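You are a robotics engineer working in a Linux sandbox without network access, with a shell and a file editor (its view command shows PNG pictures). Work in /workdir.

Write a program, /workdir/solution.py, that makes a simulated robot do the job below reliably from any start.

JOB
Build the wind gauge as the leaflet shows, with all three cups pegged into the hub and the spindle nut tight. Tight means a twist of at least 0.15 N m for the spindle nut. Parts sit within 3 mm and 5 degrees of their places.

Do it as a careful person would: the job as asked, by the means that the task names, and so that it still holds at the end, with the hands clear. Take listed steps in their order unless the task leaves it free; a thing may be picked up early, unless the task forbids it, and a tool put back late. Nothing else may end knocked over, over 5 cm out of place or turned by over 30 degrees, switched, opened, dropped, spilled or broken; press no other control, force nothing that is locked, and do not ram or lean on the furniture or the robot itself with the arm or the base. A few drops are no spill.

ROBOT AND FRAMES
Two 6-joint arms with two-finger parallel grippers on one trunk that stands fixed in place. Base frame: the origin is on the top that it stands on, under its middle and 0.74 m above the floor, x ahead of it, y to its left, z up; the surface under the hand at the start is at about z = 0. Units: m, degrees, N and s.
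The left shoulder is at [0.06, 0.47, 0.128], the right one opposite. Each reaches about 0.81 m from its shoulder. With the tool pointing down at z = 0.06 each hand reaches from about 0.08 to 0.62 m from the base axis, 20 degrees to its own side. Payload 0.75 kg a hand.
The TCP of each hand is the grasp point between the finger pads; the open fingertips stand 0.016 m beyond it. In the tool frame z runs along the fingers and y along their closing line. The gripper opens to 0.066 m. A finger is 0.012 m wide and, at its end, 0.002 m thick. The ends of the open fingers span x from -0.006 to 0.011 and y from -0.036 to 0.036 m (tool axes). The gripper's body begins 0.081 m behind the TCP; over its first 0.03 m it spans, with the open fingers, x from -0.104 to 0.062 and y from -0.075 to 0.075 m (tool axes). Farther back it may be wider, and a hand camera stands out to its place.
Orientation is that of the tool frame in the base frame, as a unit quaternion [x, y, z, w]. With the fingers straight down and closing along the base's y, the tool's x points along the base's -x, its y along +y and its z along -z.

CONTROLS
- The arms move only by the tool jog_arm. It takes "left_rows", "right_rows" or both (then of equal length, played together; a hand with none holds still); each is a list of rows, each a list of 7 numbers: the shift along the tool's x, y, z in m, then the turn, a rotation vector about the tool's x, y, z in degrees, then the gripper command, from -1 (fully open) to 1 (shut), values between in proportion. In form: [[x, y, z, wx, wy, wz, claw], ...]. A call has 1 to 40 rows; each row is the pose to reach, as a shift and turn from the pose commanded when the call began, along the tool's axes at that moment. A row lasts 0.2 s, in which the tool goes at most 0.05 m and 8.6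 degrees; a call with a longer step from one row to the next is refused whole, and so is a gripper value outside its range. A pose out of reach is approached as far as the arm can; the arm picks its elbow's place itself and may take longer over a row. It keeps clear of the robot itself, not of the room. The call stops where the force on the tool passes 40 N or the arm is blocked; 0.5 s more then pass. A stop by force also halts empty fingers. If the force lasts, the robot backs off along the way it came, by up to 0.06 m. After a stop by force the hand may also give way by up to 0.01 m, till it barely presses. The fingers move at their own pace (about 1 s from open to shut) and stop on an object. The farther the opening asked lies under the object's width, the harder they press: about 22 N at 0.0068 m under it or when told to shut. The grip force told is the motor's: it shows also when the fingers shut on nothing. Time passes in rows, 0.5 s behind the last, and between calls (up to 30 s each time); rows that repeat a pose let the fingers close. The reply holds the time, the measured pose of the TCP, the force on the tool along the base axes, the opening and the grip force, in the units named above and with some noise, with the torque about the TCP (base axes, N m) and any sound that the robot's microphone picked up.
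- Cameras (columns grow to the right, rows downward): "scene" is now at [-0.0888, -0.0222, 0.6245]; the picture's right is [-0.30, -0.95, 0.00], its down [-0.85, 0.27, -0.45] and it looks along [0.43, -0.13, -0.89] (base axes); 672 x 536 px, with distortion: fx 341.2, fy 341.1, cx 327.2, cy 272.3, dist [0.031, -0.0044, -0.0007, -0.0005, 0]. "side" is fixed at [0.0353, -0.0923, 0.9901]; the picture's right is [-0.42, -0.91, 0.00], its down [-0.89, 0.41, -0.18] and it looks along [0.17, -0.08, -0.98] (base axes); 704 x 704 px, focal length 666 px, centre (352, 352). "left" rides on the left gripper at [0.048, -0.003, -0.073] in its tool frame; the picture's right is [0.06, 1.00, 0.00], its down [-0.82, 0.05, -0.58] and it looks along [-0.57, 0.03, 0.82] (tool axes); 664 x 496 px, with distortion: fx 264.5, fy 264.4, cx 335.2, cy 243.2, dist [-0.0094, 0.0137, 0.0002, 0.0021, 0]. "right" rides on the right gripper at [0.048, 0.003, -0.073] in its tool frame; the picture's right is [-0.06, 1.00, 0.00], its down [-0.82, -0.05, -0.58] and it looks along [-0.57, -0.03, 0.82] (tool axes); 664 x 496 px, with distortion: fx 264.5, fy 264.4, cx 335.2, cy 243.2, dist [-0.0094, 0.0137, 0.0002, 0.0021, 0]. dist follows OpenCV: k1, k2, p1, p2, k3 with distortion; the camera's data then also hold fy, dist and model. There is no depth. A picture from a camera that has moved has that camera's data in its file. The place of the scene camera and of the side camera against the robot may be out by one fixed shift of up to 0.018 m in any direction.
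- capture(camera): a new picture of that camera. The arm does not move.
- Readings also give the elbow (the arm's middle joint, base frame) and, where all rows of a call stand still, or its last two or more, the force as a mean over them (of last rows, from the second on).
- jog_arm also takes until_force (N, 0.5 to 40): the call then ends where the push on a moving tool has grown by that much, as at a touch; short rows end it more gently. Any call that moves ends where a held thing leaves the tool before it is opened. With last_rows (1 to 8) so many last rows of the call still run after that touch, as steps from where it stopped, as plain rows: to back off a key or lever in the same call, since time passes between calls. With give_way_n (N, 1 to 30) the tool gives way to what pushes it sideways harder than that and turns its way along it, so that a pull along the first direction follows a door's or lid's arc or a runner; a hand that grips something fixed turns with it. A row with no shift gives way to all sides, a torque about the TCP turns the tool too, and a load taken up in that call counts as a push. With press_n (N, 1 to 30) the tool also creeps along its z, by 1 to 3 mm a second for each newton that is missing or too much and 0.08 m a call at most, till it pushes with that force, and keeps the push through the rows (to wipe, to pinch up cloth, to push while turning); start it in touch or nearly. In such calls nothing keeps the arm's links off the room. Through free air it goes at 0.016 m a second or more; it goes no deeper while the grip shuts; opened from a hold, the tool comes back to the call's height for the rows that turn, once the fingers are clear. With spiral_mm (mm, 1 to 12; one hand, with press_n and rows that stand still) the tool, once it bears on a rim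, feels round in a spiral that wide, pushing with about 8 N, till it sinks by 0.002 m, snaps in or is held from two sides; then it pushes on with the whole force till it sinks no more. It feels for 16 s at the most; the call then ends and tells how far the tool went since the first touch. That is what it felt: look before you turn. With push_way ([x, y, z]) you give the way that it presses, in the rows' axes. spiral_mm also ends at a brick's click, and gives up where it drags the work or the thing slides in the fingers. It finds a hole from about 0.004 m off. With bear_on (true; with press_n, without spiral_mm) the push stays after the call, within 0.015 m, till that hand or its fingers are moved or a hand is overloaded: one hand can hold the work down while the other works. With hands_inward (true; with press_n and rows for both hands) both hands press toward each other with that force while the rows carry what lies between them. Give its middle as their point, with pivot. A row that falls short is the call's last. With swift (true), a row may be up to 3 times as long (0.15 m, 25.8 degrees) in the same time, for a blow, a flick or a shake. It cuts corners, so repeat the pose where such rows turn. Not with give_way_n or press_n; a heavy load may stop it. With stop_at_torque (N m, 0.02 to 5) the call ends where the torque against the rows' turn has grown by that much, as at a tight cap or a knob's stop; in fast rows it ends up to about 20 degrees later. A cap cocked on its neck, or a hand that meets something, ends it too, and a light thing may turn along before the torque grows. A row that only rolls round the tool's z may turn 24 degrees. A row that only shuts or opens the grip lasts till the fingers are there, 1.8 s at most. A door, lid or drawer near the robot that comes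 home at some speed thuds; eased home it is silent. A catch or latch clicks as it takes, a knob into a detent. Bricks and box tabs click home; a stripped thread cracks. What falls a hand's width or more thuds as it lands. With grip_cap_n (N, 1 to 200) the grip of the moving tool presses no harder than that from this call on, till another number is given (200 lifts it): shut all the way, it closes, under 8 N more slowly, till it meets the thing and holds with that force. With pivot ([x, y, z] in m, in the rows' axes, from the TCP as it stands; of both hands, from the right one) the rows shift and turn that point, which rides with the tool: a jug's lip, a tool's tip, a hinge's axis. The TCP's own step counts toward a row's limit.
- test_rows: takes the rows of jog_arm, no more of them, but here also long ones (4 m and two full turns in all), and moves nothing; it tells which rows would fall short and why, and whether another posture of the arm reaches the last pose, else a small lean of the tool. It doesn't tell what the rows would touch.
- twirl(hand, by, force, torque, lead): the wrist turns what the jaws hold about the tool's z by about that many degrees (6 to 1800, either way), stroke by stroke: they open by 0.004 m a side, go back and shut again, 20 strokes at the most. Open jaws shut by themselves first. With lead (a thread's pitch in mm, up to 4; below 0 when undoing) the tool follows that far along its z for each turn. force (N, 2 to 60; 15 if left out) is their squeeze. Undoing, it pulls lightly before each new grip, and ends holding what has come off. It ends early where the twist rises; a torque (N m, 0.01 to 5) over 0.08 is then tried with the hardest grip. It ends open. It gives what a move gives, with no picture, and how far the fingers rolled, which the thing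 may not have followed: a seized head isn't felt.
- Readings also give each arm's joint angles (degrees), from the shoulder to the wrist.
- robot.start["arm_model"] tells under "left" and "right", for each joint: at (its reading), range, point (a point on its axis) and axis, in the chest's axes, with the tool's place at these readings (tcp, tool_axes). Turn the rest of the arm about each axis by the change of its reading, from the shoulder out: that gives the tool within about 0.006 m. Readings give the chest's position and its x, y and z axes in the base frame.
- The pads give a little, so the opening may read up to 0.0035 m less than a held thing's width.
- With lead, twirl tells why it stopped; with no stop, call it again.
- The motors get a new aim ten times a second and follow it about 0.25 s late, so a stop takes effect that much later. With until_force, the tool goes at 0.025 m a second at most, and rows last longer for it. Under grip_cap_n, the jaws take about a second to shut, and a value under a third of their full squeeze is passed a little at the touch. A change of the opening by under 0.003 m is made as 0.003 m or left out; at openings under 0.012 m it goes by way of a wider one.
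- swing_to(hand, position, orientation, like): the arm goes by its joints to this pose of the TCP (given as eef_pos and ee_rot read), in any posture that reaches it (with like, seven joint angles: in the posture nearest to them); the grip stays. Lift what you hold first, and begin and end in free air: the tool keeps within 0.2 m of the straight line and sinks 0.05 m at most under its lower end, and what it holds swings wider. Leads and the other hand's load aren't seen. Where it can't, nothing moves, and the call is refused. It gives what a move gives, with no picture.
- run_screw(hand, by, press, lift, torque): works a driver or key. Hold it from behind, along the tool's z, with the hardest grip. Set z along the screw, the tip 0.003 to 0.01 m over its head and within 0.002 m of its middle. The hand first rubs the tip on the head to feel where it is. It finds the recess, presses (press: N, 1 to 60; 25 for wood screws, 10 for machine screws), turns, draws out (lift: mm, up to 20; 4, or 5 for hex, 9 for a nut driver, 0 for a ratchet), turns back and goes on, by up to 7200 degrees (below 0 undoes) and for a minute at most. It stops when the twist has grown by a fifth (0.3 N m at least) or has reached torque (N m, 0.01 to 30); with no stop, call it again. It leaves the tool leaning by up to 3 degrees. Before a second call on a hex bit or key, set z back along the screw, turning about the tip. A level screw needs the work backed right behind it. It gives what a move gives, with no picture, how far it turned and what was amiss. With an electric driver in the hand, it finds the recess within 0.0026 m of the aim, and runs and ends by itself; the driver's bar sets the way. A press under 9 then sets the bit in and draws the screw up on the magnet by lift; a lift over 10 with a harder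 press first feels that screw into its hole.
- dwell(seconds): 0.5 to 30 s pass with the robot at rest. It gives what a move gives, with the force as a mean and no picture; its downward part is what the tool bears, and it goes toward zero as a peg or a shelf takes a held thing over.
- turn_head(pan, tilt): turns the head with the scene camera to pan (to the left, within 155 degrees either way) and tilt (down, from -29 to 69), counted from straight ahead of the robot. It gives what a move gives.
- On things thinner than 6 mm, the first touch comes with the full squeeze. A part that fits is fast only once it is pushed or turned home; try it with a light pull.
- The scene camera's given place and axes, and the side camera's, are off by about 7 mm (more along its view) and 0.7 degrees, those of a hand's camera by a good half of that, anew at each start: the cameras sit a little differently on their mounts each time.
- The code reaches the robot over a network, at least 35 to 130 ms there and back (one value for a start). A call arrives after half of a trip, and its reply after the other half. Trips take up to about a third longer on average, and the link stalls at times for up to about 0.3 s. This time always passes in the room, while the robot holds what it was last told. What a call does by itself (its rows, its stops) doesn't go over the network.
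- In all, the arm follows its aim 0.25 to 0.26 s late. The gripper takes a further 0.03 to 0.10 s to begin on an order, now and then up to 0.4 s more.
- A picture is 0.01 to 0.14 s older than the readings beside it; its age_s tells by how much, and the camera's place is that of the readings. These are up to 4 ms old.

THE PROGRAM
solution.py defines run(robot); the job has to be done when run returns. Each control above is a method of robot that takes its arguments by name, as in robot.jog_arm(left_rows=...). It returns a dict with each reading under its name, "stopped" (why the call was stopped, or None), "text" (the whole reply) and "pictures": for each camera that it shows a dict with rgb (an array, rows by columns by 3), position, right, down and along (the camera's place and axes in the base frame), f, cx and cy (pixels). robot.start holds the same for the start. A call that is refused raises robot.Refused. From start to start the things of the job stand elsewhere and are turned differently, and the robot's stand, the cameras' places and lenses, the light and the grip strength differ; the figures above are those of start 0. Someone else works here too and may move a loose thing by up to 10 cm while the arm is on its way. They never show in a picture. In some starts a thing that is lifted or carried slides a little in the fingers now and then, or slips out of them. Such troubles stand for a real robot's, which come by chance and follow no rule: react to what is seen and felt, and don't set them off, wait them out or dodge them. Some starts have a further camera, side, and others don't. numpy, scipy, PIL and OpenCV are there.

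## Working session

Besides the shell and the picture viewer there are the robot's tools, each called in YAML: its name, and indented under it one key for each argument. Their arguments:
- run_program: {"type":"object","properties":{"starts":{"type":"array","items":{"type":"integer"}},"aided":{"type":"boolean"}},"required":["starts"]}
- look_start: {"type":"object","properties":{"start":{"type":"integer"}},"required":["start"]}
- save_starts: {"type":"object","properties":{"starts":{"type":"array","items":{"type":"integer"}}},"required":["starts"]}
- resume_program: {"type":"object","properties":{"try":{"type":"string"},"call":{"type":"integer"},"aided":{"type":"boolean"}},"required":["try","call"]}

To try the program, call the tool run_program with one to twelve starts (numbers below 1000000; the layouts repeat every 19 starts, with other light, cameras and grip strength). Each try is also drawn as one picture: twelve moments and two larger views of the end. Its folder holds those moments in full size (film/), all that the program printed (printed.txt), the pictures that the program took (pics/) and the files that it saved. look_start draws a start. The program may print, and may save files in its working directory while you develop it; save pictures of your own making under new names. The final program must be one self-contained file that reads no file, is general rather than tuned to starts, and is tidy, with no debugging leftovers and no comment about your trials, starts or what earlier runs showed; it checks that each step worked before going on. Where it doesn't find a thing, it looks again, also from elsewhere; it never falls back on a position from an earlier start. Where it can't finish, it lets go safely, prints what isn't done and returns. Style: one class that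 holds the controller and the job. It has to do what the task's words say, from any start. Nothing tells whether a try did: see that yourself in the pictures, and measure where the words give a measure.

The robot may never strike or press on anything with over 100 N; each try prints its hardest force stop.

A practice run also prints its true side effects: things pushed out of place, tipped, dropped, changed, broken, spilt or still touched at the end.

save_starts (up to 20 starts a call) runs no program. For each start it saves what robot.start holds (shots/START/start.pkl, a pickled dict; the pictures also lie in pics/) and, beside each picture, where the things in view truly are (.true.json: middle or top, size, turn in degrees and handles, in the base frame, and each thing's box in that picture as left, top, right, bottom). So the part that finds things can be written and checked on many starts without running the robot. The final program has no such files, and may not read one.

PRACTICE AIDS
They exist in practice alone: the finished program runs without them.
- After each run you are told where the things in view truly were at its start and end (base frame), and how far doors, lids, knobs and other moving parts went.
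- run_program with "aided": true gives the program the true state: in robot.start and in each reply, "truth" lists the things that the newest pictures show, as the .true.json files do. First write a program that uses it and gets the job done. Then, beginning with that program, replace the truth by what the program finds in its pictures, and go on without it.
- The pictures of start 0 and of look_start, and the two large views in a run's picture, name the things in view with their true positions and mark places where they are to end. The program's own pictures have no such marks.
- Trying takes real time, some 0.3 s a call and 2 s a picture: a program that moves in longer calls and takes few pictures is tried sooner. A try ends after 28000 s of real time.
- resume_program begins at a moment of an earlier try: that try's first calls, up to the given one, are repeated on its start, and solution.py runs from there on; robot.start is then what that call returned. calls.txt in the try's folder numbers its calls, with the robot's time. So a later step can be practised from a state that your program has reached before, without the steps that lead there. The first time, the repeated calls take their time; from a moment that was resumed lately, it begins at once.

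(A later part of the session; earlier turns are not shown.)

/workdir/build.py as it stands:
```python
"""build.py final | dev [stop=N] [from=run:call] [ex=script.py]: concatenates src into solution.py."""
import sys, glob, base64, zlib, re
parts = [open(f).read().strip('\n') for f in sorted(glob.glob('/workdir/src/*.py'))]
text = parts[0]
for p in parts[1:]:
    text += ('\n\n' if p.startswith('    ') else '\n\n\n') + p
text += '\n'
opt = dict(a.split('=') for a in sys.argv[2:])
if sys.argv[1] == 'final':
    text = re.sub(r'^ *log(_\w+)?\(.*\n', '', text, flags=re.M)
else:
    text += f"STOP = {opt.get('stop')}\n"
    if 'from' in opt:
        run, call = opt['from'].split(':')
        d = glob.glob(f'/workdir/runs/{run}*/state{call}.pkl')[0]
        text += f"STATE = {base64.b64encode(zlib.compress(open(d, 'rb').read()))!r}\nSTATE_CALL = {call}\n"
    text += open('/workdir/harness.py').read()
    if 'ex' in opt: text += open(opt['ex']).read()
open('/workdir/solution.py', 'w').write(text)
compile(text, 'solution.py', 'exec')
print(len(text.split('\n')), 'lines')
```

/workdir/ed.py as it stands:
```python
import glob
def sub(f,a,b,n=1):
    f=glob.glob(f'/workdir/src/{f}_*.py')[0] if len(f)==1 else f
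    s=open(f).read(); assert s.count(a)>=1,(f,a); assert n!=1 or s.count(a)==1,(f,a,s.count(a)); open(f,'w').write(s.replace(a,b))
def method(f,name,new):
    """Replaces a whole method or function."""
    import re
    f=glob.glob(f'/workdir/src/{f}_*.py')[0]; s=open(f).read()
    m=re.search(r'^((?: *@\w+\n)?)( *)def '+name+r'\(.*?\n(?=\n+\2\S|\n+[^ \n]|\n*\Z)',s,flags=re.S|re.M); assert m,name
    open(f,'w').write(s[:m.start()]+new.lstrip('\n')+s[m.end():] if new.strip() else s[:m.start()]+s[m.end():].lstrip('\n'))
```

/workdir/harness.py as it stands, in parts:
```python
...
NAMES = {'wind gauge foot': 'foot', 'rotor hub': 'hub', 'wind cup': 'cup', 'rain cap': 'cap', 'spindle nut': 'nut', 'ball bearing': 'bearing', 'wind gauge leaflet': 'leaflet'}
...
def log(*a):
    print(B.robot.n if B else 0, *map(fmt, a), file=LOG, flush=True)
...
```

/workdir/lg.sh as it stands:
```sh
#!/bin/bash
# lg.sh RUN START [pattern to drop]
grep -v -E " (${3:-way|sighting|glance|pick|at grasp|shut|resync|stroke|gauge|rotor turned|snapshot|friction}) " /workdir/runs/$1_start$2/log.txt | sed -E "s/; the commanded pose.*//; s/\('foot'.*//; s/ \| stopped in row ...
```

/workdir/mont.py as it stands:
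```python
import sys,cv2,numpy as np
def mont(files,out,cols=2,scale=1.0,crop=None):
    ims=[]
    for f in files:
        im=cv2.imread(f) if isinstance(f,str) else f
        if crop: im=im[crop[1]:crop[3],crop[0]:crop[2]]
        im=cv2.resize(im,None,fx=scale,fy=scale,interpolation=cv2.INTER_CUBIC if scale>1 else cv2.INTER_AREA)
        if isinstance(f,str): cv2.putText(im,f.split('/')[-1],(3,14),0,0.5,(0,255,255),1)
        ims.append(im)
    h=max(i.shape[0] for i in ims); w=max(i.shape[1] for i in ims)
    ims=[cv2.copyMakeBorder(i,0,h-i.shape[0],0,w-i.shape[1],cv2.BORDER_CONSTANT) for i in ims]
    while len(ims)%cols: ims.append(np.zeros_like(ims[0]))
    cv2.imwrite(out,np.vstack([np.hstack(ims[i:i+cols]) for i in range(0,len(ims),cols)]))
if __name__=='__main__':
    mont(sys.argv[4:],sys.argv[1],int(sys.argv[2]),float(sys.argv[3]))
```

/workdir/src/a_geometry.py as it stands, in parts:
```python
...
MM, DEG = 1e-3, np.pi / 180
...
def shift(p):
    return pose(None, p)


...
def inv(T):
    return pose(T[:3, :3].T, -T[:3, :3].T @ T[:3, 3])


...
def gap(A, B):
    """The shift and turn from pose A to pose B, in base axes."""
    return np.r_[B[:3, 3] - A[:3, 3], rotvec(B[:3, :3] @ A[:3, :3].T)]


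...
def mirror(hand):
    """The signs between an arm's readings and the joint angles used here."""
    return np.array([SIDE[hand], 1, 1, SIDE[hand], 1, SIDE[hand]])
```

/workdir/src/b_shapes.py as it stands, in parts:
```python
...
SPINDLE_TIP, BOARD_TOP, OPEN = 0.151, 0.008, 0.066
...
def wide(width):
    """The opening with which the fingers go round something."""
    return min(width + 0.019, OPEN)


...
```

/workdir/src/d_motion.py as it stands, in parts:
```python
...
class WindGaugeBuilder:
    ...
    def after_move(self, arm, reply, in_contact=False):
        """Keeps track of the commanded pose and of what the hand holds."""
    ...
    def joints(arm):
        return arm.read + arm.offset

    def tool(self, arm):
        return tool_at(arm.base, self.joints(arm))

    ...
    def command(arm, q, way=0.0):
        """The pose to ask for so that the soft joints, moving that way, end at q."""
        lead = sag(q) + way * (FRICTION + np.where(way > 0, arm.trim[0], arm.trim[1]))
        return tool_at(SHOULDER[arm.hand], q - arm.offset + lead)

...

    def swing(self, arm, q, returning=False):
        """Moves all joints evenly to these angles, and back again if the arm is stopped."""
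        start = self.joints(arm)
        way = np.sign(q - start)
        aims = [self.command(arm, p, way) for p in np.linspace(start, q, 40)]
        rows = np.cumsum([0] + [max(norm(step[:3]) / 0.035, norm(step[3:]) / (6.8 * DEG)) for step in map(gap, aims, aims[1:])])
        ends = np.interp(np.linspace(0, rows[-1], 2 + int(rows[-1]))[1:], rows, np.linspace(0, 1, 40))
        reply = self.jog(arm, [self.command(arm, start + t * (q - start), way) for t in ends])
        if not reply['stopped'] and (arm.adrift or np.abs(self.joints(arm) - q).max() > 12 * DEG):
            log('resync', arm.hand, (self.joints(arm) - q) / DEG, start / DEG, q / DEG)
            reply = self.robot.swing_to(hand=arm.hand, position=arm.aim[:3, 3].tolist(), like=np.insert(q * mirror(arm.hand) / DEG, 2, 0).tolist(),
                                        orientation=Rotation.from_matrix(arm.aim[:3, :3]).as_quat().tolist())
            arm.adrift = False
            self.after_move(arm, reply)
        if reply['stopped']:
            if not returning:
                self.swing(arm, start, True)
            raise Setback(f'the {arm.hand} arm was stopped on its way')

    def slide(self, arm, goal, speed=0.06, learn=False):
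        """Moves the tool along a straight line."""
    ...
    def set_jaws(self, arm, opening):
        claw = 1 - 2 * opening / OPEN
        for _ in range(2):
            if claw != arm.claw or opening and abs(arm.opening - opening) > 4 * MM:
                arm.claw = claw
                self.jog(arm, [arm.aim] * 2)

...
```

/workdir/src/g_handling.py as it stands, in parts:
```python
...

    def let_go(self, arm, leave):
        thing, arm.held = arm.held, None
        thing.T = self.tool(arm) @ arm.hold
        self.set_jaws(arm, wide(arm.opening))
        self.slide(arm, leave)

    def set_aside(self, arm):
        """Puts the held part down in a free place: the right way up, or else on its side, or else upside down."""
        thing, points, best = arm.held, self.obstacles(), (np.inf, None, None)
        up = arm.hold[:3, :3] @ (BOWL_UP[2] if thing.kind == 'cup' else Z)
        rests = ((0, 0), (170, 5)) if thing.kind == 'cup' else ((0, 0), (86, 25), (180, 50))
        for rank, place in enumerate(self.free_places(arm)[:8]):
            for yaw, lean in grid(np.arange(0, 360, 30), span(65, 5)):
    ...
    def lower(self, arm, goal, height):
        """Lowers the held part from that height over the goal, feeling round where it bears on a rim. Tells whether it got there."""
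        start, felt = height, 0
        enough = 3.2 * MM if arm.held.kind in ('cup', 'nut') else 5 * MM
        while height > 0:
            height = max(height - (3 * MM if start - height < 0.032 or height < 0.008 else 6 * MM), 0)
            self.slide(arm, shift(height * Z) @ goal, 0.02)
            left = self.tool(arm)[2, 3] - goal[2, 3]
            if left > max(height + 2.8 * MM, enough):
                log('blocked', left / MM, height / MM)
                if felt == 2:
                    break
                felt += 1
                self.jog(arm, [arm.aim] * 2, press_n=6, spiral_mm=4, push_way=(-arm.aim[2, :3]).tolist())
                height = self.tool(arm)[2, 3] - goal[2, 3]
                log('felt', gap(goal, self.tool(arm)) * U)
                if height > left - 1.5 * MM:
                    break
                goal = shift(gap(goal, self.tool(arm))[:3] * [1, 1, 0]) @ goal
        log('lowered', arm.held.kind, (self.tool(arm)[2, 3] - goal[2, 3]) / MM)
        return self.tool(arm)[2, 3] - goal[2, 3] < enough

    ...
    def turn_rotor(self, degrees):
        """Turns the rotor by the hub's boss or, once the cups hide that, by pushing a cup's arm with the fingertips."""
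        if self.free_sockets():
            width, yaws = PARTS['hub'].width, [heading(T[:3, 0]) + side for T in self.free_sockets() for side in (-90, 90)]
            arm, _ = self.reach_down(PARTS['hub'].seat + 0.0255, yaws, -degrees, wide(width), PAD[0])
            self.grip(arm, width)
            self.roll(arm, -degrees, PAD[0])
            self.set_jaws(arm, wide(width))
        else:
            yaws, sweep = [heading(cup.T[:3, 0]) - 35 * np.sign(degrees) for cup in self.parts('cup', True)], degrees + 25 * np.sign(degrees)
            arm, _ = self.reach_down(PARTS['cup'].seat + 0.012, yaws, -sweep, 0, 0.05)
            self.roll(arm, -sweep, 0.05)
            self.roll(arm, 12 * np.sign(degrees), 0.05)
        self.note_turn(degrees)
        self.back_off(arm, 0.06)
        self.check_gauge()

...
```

```bash
cd /workdir && cut -c1-420 runs/036_start60024/log.txt | grep -v "^[0-9]* c[23]"; cd runs/036_start60024; python3 ../../mont.py ../../v/m1.png 2 1.0 a_right.png b_right.png c2_right.png c4_right.png
```

```text
393 a [('hub', [0.337, -0.05, 0.11], 143.0, 0) ('cup', [0.319, -0.112, 0.118], -97.0, 3) ('cup', [0.292, -0.004, 0.119], 143.0, 2) ('cup', [0.4, -0.034, 0.119], 23.0, 2) ('cap', [0.337, -0.05, 0.131], 22.0, 0) ('foot', [0.337, -0.05, 0.076], -90.0, 0)]
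395 a [338.7 -54.7 139.4] [  1.3   3.  -56.9] [28.3 49.3  3.3] open 54.60 [4.40 9.20 15.80] [-0.04 0.33 0.06] 20.10
397 b [('hub', [0.337, -0.05, 0.11], 143.0, 1) ('cup', [0.32, -0.113, 0.117], -97.0, 5) ('cup', [0.292, -0.005, 0.12], 143.0, 2) ('cup', [0.399, -0.034, 0.12], 23.0, 2) ('cap', [0.337, -0.05, 0.132], 21.0, 1) ('foot', [0.337, -0.05, 0.076], -90.0, 0)]
399 b [339.3 -58.2 129. ] [  0.5   1.9 -57. ] [28.7 49.2  1.9] open 65.40 [-0.90 1.70 5.30] [-0.14 -0.04 -0.04] 0.10
401 c1 [('hub', [0.337, -0.051, 0.11], 142.0, 0) ('cup', [0.319, -0.113, 0.118], -98.0, 3) ('cup', [0.293, -0.004, 0.119], 142.0, 2) ('cup', [0.4, -0.035, 0.119], 22.0, 2) ('cap', [0.337, -0.05, 0.132], 14.0, 4) ('foot', [0.337, -0.05, 0.076], -90.0, 0)]
403 c1 [340.7 -63.2 131.2] [  0.2   0.8 -57. ] [29.3 48.9  0.8] open 66.00 [-4.90 -7.20 -6.90] [0.12 -0.02 0.06] 0.70
412 FORCE jog_arm right [-14.90 -21.70 -23.40]
413 c4 [('hub', [0.333, -0.055, 0.116], 143.0, 6) ('cup', [0.316, -0.118, 0.118], -96.0, 8) ('cup', [0.287, -0.01, 0.125], 143.0, 6) ('cup', [0.394, -0.039, 0.13], 23.0, 4) ('cap', [0.331, -0.057, 0.139], 13.0, 12) ('foot', [0.335, -0.052, 0.082], -89.0, 6)]
415 c4 [336.3 -68.9 145.8] [ -2.1  -2.4 -56.9] [28.8 49.1 -3.1] open 65.70 [-14.90 -21.70 -23.40] [-0.49 0.14 -0.09] 0.00
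```

View /workdir/v/m1.png

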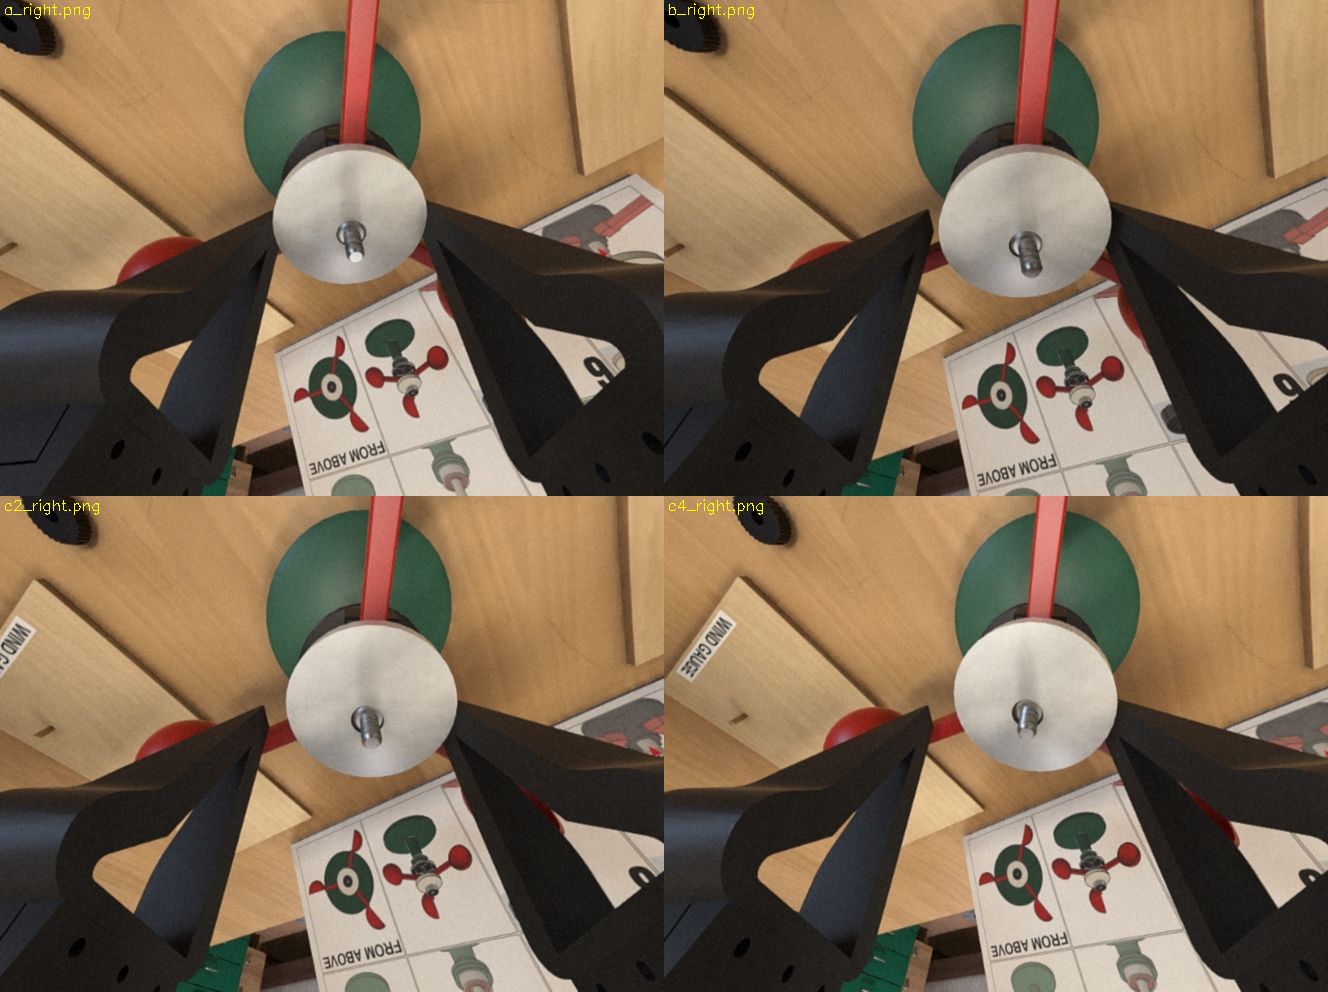

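```bash
cd /workdir && grep -h REFUSED runs/03[15]*/log.txt runs/027*/log.txt | cut -c1-200 | head; python3 - <<'EOF'
from ed import *
sub('d','''            reply = self.robot.swing_to(hand=arm.hand, position=arm.aim[:3, 3].tolist(), like=np.insert(q * mirror(arm.hand) / DEG, 2, 0).tolist(),
                                        orientation=Rotation.from_matrix(arm.aim[:3, :3]).as_quat().tolist())
            arm.adrift = False
            self.after_move(arm, reply)
''','''            reply = self.restate_aim(arm, q)
''')
sub('d','''    def swing(self, arm, q, returning=False):''','''    def restate_aim(self, arm, q):
        """Commands the aim outright, in the posture nearest to q; rows only shift it, and a stop or a push displaces it."""
        reply = self.robot.swing_to(hand=arm.hand, position=arm.aim[:3, 3].tolist(),
                                    orientation=Rotation.from_matrix(arm.aim[:3, :3]).as_quat().tolist(),
                                    like=np.insert(q * mirror(arm.hand) / DEG, 2, 0).tolist())
        arm.adrift = False
        return self.after_move(arm, reply)

    def swing(self, arm, q, returning=False):''')
sub('g','''                height = self.tool(arm)[2, 3] - goal[2, 3]
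                log('felt', gap(goal, self.tool(arm)) * U)
''','''                height = self.tool(arm)[2, 3] - goal[2, 3]
                log('felt', gap(goal, self.tool(arm)) * U)
                self.restate_aim(arm, self.joints(arm))
                log('eased', gap(goal, self.tool(arm)) * U, self.robot.last[arm.hand + '_contact_force'])
''')
method('g','let_go','''    def let_go(self, arm, leave):
        """Opens the fingers, keeps them evenly beside the part and takes them away."""
        thing, arm.held, held_at = arm.held, None, self.tool(arm)
        thing.T = held_at @ arm.hold
        self.set_jaws(arm, wide(arm.opening))
        aside = (inv(self.tool(arm)) @ held_at)[1, 3]
        log('opened', (inv(held_at) @ self.tool(arm))[:3, 3] / MM)
        if abs(aside) > 1.5 * MM:
            self.slide(arm, self.tool(arm) @ shift(aside * Y))
        self.slide(arm, leave)
        log('left', gap(leave, self.tool(arm)) * U)
''')
EOF
cat > ex/hook.py <<'EOF'

def snap(b, tag):
    r = b.robot.r.capture(camera='right'); b.robot.n += 1
    cv2.imwrite(f'{tag}.png', r['pictures']['right']['rgb'][..., ::-1])
    log(tag, [(NAMES[t['name']], t['centre'], t['tilt']) for t in r.get('truth', []) if NAMES.get(t['name']) in ('cap', 'foot')])
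    l = b.robot.last; a = b.right
    log(tag, b.tool(a)[:3, 3] / MM, b.tool(a)[:3, 2] * 57, b.tool(a)[:3, 1] * 57, 'open', a.opening / MM, l['right_contact_force'], l['clock'])
def experiment(b):
    a = b.right; a.claw = 1.0; a.parked = False; a.aim = b.command(a, b.joints(a))
    snap(b, 'a')
    b.restate_aim(a, b.joints(a))
    snap(b, 'a2')
    b.set_jaws(a, OPEN)
    snap(b, 'b')
    T = b.tool(a)
    for k in range(1, 4):
        b.slide(a, shift(0.012 * k * Z) @ T)
        snap(b, f'c{k}')
EOF
python3 build.py dev from=035_start60024:392 ex=ex/hook.py
```

```text
1712 lines
```

resume_program:
  try: "035_start60024"
  call: 424
  aided: true

```text
start 60024: the program ran to its end; ended at 752 s after 11 calls; force stops 0; side effects: none; picture: runs/037_start60024/film.png
truly, at the start (base frame, m): ball bearing middle [0.239, -0.215, 0.015], turned -172.0 degrees; rotor hub middle [0.332, -0.28, 0.024], turned -90.0 degrees; wind cup middle [0.227, 0.039, 0.009], turned 13.0 degrees; wind cup middle [0.339, 0.184, 0.033], turned -90.0 degrees; wind cup middle [0.18, 0.169, 0.015], turned 11.0 degrees; rain cap middle [0.247, -0.429, 0.006], turned -19.0 degrees; spindle nut middle [0.183, -0.161, 0.007], turned 20.0 degrees; wind gauge cup board middle [0.337, 0.19, 0.015], turned -90.0 degrees; wind gauge foot middle [0.337, -0.05, 0.076], turned -90.0 degrees; wind gauge hub board middle [0.337, -0.29, 0.012], turned -90.0 degrees; wind gauge leaflet middle [0.612, -0.061, 0.133], turned -89.0 degrees
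truly, at the end (base frame, m): rotor hub middle [0.337, -0.05, 0.11], turned 143.0 degrees; wind cup middle [0.319, -0.112, 0.119], turned -97.0 degrees; wind cup middle [0.292, -0.004, 0.119], turned 143.0 degrees; wind cup middle [0.4, -0.034, 0.119], turned 23.0 degrees; rain cap middle [0.337, -0.051, 0.131], turned 22.0 degrees; spindle nut middle [0.183, -0.161, 0.007], turned 20.0 degrees; wind gauge foot middle [0.337, -0.05, 0.076], turned -90.0 degrees; wind gauge leaflet middle [0.612, -0.061, 0.133], turned -89.0 degrees; wind gauge hub board middle [0.337, -0.29, 0.012], turned -90.0 degrees; wind gauge cup board middle [0.337, 0.189, 0.015], turned -90.0 degrees
```

```bash
cd /workdir && cut -c1-220 runs/037_start60024/log.txt
```

```text
393 a [('cap', [0.337, -0.05, 0.131], 0) ('foot', [0.337, -0.05, 0.076], 0)]
393 a [338.7 -54.7 139.4] [  1.3   3.  -56.9] [28.3 49.3  3.3] open 54.60 [4.40 9.20 15.80] 744.80
395 a2 [('cap', [0.337, -0.051, 0.131], 0) ('foot', [0.337, -0.05, 0.076], 0)]
395 a2 [338.8 -55.  139.3] [  1.3   3.  -56.9] [28.4 49.3  3.2] open 54.60 [-2.10 -2.30 -3.10] 745.90
397 b [('cap', [0.337, -0.051, 0.131], 0) ('foot', [0.337, -0.05, 0.076], 0)]
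397 b [339.4 -55.6 139.4] [  1.5   2.8 -56.9] [28.3 49.4  3.2] open 65.70 [2.70 2.90 -0.60] 747.30
399 c1 [('cap', [0.337, -0.051, 0.131], 0) ('foot', [0.337, -0.05, 0.076], 0)]
399 c1 [339.4 -55.7 154.9] [  1.7   3.1 -56.9] [28.4 49.3  3.6] open 65.70 [4.90 7.70 -1.00] 748.90
401 c2 [('cap', [0.337, -0.051, 0.131], 0) ('foot', [0.337, -0.05, 0.076], 0)]
401 c2 [338.9 -56.6 162.5] [  1.5   2.8 -56.9] [28.4 49.3  3.2] open 65.70 [-8.40 -12.60 -5.00] 750.10
403 c3 [('cap', [0.337, -0.051, 0.131], 0) ('foot', [0.337, -0.05, 0.076], 0)]
403 c3 [339.3 -55.9 173.7] [  1.6   2.9 -56.9] [28.4 49.3  3.3] open 65.70 [-9.30 -12.30 -4.90] 751.60
```

```bash
cd /workdir; for s in 74442 70926; do echo "=== $s"; W=160 ./lg.sh 035 $s "way|sighting|glance|at grasp|resync|stroke|gauge|rotor turned|snapshot|friction|cup seen|cal|leaflet|again|pick" | awk '$1>170 && $1<530' | grep -v "share 0.0"; done
```

```text
=== 74442
180 lowered hub 0.57
189 confirm hub at [332.3 -49.9 108.2] tilt 1 share 0.85 [0.62 0.62] [ 0.1  0.6 -1.5  0.8 -0.3  0. ]
189 room cup 3.50 []
205 shut 6.70
207 load cup at [125.5 -29.4  38.2] tilt 88 share 0.89 [ 0.1 -0.2 -0.5  0.3  0.3 -0.1]
208 TEXT jog_arm stopped in row 6 (left hand): the held thing left the tool
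208 SETBACK the cup slipped out of the fingers
227 inspect cup at [100.7  -4.7   7.8] tilt 91 share 0.71 [0.71 0.71 0.39 0.37 0.41 0.34 0.39 0.27 0.32 0.26] 0.66 0.71
241 shut 19.20
251 plan cup right 6.10 6.92 [73.5 45.1 47.2  3.3 67.8 -8.7] [-0.6 -0.8 -0. ]
266 shut 6.70
268 load cup at [226.1 131.5  47.9] tilt 90 share 0.84 [ 0.2 -0.3 -0.5  0.3  0.1  0.4]
276 load cup at [255.1 -20.4 176.2] tilt 1 share 0.91 [ -1.1   0.3  -2.   -0.3 -24.7  -0.4]
281 load cup at [250.6 -45.2 174.6] tilt 0 share 0.93 [-0.   0.2 -0.1 -0.3 -0.2 -0.2]
291 over [287.  -57.2 140.4]
298 lowered cup -0.63
308 confirm cup at [273.4 -24.5 116. ] tilt 4 share 0.89 [0.63 0.63] [ 1.7 -0.2  0.2 -2.  -3.8 -0.2]
322 shut 19.20
332 SETBACK no hand can get at the cup
348 inspect cup at [100.8  -4.9   8.5] tilt 90 share 0.73 [0.72 0.73 0.44 0.33 0.37 0.40 0.33 0.30 0.17 0.35] 0.65 0.71
359 shut 19.20
369 plan cup right 6.75 7.71 [71.2 33.4 74.4 27.6 85.6 61.2] [-0.7 -0.7 -0. ]
384 shut 6.70
386 load cup at [100.8  -5.4  39.6] tilt 92 share 0.89 [ 0.3  0.1 -1.3 -0.4  0.4  0.2]
391 load cup at [263.  -77.1 174.4] tilt 0 share 0.81 [ 3.5 -0.   2.1  0.1  1.3 -0.2]
401 over [277.4 -61.  138.1]
404 blocked 14.51 11.30
405 TEXT jog_arm the right tool went since the first touch: [-0.0005, -0.002, -0.0154]
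405 felt [-0.7 -1.6 -1.   1.1 -1.7  0.6]
405 lowered cup -0.99
416 confirm cup at [268.2 -50.  116.7] tilt 3 share 0.92 [0.70 0.66] [ 1.3  0.2 -0.   0.2 -3.3 -0.2]
416 plan cup left 2.12 3.28 [-57.4  28.   77.1  13.4  95.4  32. ] [-0.4  0.  -0.9]
431 shut 6.90
433 load cup at [313.3 161.7  63.3] tilt 1 share 0.89 [-0.4 -0.3 -0.2  0.3 -0.8 -0.3]
436 load cup at [383.5  -8.2 192.1] tilt 1 share 0.79 [ 0.4  0.1 -0.6 -0.4  0.7  0.4]
447 over [349.6  -3.2 150.1]
451 blocked 12.95 8.30
452 TEXT jog_arm the left tool went since the first touch: [-0.0013, 0.001, -0.0014]
452 felt [-0.2  0.9 -2.6 -2.3 -1.  -0.6]
452 lowered cup -2.58
453 TEXT jog_arm left hand out of reach, approached as far as the arm can: row 1 (row 1: the arm can't take that pose from this posture; short by 0.0 m and 3.0 
462 confirm cup at [360.1   8.1 119.8] tilt 4 share 0.74 [0.62 0.58] [-1.5  0.   3.1 -4.4 -1.  -1. ]
462 SETBACK the cup does not sit right
469 confirm cup at [360.1   7.8 119.6] tilt 5 share 0.78 [0.64 0.63] [-1.6 -0.2  3.2 -4.8 -1.1 -1.2]
469 plan cup right 0.64 1.04 [ 58.5  26.5  58.5  -0.1  82.9 -12.1] [ 0.3  0.  -1. ]
490 shut 6.70
492 blocked 4.19 0.00
493 TEXT jog_arm the right tool went since the first touch: [0.0001, -0.0004, -0.0016]
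493 felt [ 0.2 -0.2  2.1  1.7 -0.6  0.8]
494 lowered cup 1.80
495 TEXT jog_arm right hand out of reach, approached as far as the arm can: row 1 (row 1: the arm can't take that pose from this posture; short by 0.0 m and 4.0
505 confirm cup at [365.2   5.  117.4] tilt 3 share 0.92 [0.62 0.54] [ 0.4 -1.1  0.1 -1.8  1.9  0. ]
505 plan cap right 3.35 4.12 [  58.4   -6.5  128.9  -18.5   39.7 -157.8] [ 0.5 -0.1 -0.9]
518 shut 54.80
520 load cap at [ 302.7 -183.4   41.5] tilt 12 share 0.99 [ 0.2  0.1 -0.1 -0.   0.1 -0. ]
525 load cap at [321.4 -89.5 178.1] tilt 0 share 0.97 [ 0.1  0.  -0.  -0.1  0.4 -0. ]
=== 70926
178 confirm hub at [339.2 -50.2 108.1] tilt 0 share 0.79 [0.59 0.59] [ 0.4  0.5 -1.5 -0.   0.4 -0. ]
178 room cup 0.32 0.81
178 room cup 0.11 0.11
178 room cap 0.00 0.85
190 shut 19.20
200 plan cup left 0.48 3.82 [-34.2  36.4  60.5  -7.1  90.  130.2] [-0.1 -1.  -0. ]
212 shut 7.00
214 load cup at [427.5 160.5  47.2] tilt 89 share 0.87 [ 0.   0.  -1.3 -0.2  0.1  0.2]
220 load cup at [332.1   5.9 175.3] tilt 0 share 0.85 [ 0.  -0.1 -0.2  0.2  0.7 -0.3]
230 over [340.9  -3.5 140.5]
237 lowered cup 0.95
247 confirm cup at [365.    7.8 116. ] tilt 4 share 0.74 [0.61 0.61] [ 1.2 -1.8  0.1 -4.3  0.8 -1.1]
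259 shut 19.20
269 plan cup left 0.11 2.57 [-59.9  -2.1 118.1  -2.8  66.8 141.1] [-0.1 -1.  -0. ]
284 shut 6.60
286 load cup at [183.9 207.9  41.5] tilt 91 share 0.83 [ 0.3 -0.1 -0.7 -0.3  0.3 -0. ]
291 load cup at [335.8   2.9 173.8] tilt 0 share 0.91 [-0.1  0.1 -2.6 -0.2 11.1  0. ]
295 load cup at [316.4 334.4  68.4] tilt 90 share 0.81 [ 2.6 -0.1 -1.7  0.1  4.1 -0.2]
308 inspect cup at [318.4 336.5   8.1] tilt 90 share 0.79 [0.78 0.79 0.43 0.53 0.36 0.51 0.33 0.37 0.37 0.32] 0.66 0.77
308 SETBACK the cup had to be put down for a better hold
316 plan cup left 0.29 3.18 [-18.    1.5 115.5  -7.4  70.1 136.9] [-0.1 -1.  -0. ]
328 shut 6.60
330 load cup at [320.1 336.9  39.4] tilt 89 share 0.90 [ 0.  -0.  -1.  -0.3  0.4 -0. ]
336 load cup at [334.3  -1.1 175.4] tilt 0 share 0.82 [ 2.7  0.  -3.6 -0.1 12.8  0.1]
339 load cup at [321.6 327.9  72.6] tilt 90 share 0.88 [-0.   0.2 -0.6  0.7  1.6  0. ]
351 inspect cup at [321.4 327.8   8.1] tilt 89 share 0.88 [0.88 0.88 0.50 0.53 0.38 0.39 0.37 0.33 0.36 0.31] 0.69 0.72
351 SETBACK the cup had to be put down for a better hold
359 plan cup left 1.77 4.43 [-15.9  -9.3 127.9 -11.2  59.5  78.6] [-0.1 -1.  -0. ]
369 shut 7.00
371 load cup at [320.7 328.7  39.3] tilt 89 share 0.86 [ 0.   0.3 -0.4 -0.   0.1  0.2]
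377 load cup at [329.8   5.5 175.3] tilt 0 share 0.84 [ 0.3 -0.4 -1.  -0.4  0.6 -0.4]
388 over [341.1  -1.3 139.6]
395 lowered cup 0.21
405 confirm cup at [363.7   8.2 116.3] tilt 5 share 0.77 [0.60 0.60] [ 0.1 -1.6  0.8 -3.8  2.7 -1.7]
415 shut 19.20
425 plan cup left 1.02 1.29 [-52.1  21.2  84.8   9.5  85.7  35.7] [-0.2  0.  -1. ]
435 shut 6.60
437 load cup at [330.1 168.1  61.4] tilt 1 share 0.85 [-0.3 -0.3 -0.1  0.5 -0.4 -0.2]
440 load cup at [305.9   5.2 184.7] tilt 1 share 0.86 [-0.5  0.4  0.8 -0.1 -0.9  0.6]
449 over [295.8 -27.9 151.1]
456 lowered cup 0.52
465 confirm cup at [286.4 -12.4 117.9] tilt 2 share 0.86 [0.63 0.63] [ 0.7 -1.1  0.4 -1.9 -1.4  1.7]
465 plan cap right 0.02 0.62 [32.7 18.9 90.2 -0.  70.9 93.7] [ 0.  0. -1.]
477 shut 54.90
479 load cap at [ 427.6 -231.3   44.1] tilt 0 share 0.87 [-0.4  0.1  0.1  0.2  0.1 -0.1]
482 load cap at [371.2 -70.4 176.8] tilt 1 share 0.84 [ 0.1 -0.   0.1  0.3  0.3 -0. ]
490 over [340.9 -52.8 173.7]
498 blocked 9.40 5.50
499 TEXT jog_arm the right tool went since the first touch: [-0.0002, -0.0006, 0.0002]
499 felt [-0.1  0.1 -0.5  2.5 -0.9  1.3]
499 lowered cap -0.52
509 confirm cap at [338.1 -50.6 131.4] tilt 0 share 0.78 [0.39 0.39] [-0.4 -0.2  0.   0.3 -0.1  0. ]
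509 plan nut right 0.00 0.00 [14.9 18.9 90.1  0.  71.  74.9] [ 0.  0. -1.]
521 shut 24.80
523 load nut at [ 481.2 -357.4   43. ] tilt 0 share 0.76 [-0.1  0.1 -0.2  0.1  0.4  0.1]
527 load nut at [319.  -15.1 178.8] tilt 0 share 0.68 [0.1 0.  0.2 0.  0.7 0. ]
```

```bash
cd /workdir && grep -B8 -A12 "SETBACK" runs/035_start40653/log.txt | grep -v " way \|cup seen" | cut -c1-170; grep -h "FORCE" runs/035_*/log.txt | wc -l;  grep "FORCE" runs/035_*/log.txt | cut -c1-120 | head -20; grep -h "twist" runs/035_*/log.txt | cut -c1-130
```

```text
228 load nut at [ 440.  -239.6   76.7] tilt 1 share 0.80 [-0. -0. -0. -0.  0.  0.]
236 glance nut [ 441.1 -239.8   16.3] 0.76
239 inspect nut at [ 440.6 -240.4   14. ] tilt 0 share 0.95 [0.69 0.60 0.85 0.63 0.62 0.96 0.62 0.66 0.38 0.44] 0.72 0.79
245 gauge  share 0.95 [ 0.2  0.2 -0. ] [ 0.1 -0.1  0.4]
252 shut 9.80
253 SETBACK the fingers did not get hold
261 rotor turned -3 0.60
261 gauge  share 0.89 [-0.3 -0.  -1. ] [ 0.1 -0.2  2.7]
261 gauge  share 0.91 [-0.2  0.5 -0.4] [ 0.4  0.1 -0.2]
266 gauge  share 0.81 [ 0.2 -0.   0. ] [-0.1 -0.3 -0. ]
273 shut 19.20
283 rotor turned 0 0.63
283 gauge  share 0.91 [-0.3  0.2 -0.7] [-0.3 -0.4 -0.6]
1
runs/035_start60024/log.txt:426 FORCE jog_arm right [-14.00 -23.60 -24.30]
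590 twist [331.9 -50.6 157.8] [0.13 0.06 0.00 0.11 0.14 0.14 0.21 0.12 0.22 0.29]
513 twist [332.9 -52.9 158.3] [0.18 0.16 0.25 0.24]
618 twist [331.4 -47.8 156.5] [0.15 0.16 0.19 0.21 0.18 0.14 0.12 0.14 0.01 0.14 0.24 0.22]
638 twist [332.4 -48.6 157.3] [0.12 0.17 0.29 0.29]
532 twist [328.7 -42.4 160.6] [0.24 0.22 0.21 0.15 0.12 0.11 0.09 0.06 0.03 0.10 0.18 0.24]
552 twist [329.1 -43.7 157.1] [0.21 0.32]
681 twist [ 331.7 -150.1  157.4] [0.20 0.24 0.28]
668 twist [339.5 -49.2 159.1] [0.20 0.13 0.11 0.06 0.06 0.06 0.14 0.24 0.26]
585 twist [397.5 -55.5 158.2] [0.19 0.25 0.26]
627 twist [337.  -50.9 158.9] [0.19 0.23 0.30]
681 twist [329.9 -51.5 158.4] [0.20 0.23 0.25]
530 twist [286.9 -49.5 158.2] [0.09 0.15 0.21 0.16 0.22 0.23 0.14 0.30 0.21]
622 twist [336.  -50.4 158.5] [0.17 0.16 0.17 0.09 0.10 0.04 0.01 0.10 0.19 0.24 0.22 0.31]
584 twist [ 328.3 -101.3  158.6] [0.08 0.02 0.12 0.19 0.23 0.26]
```

```bash
cd /workdir && python3 - <<'EOF'
from ed import *
sub('g',"PARTS['hub'].seat + 0.0255","PARTS['hub'].seat + 0.024")
EOF
python3 build.py dev; python3 -c "
import random; random.seed(2)
for l in (1,2,4,7,11,14,15,3,0,18,12,16): print(19*random.randrange(50,50000)+l, end=',')"
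```

```text
1692 lines
71365,114990,106632,450535,211500,917372,834894,384639,314203,755477,265195,756539,
```

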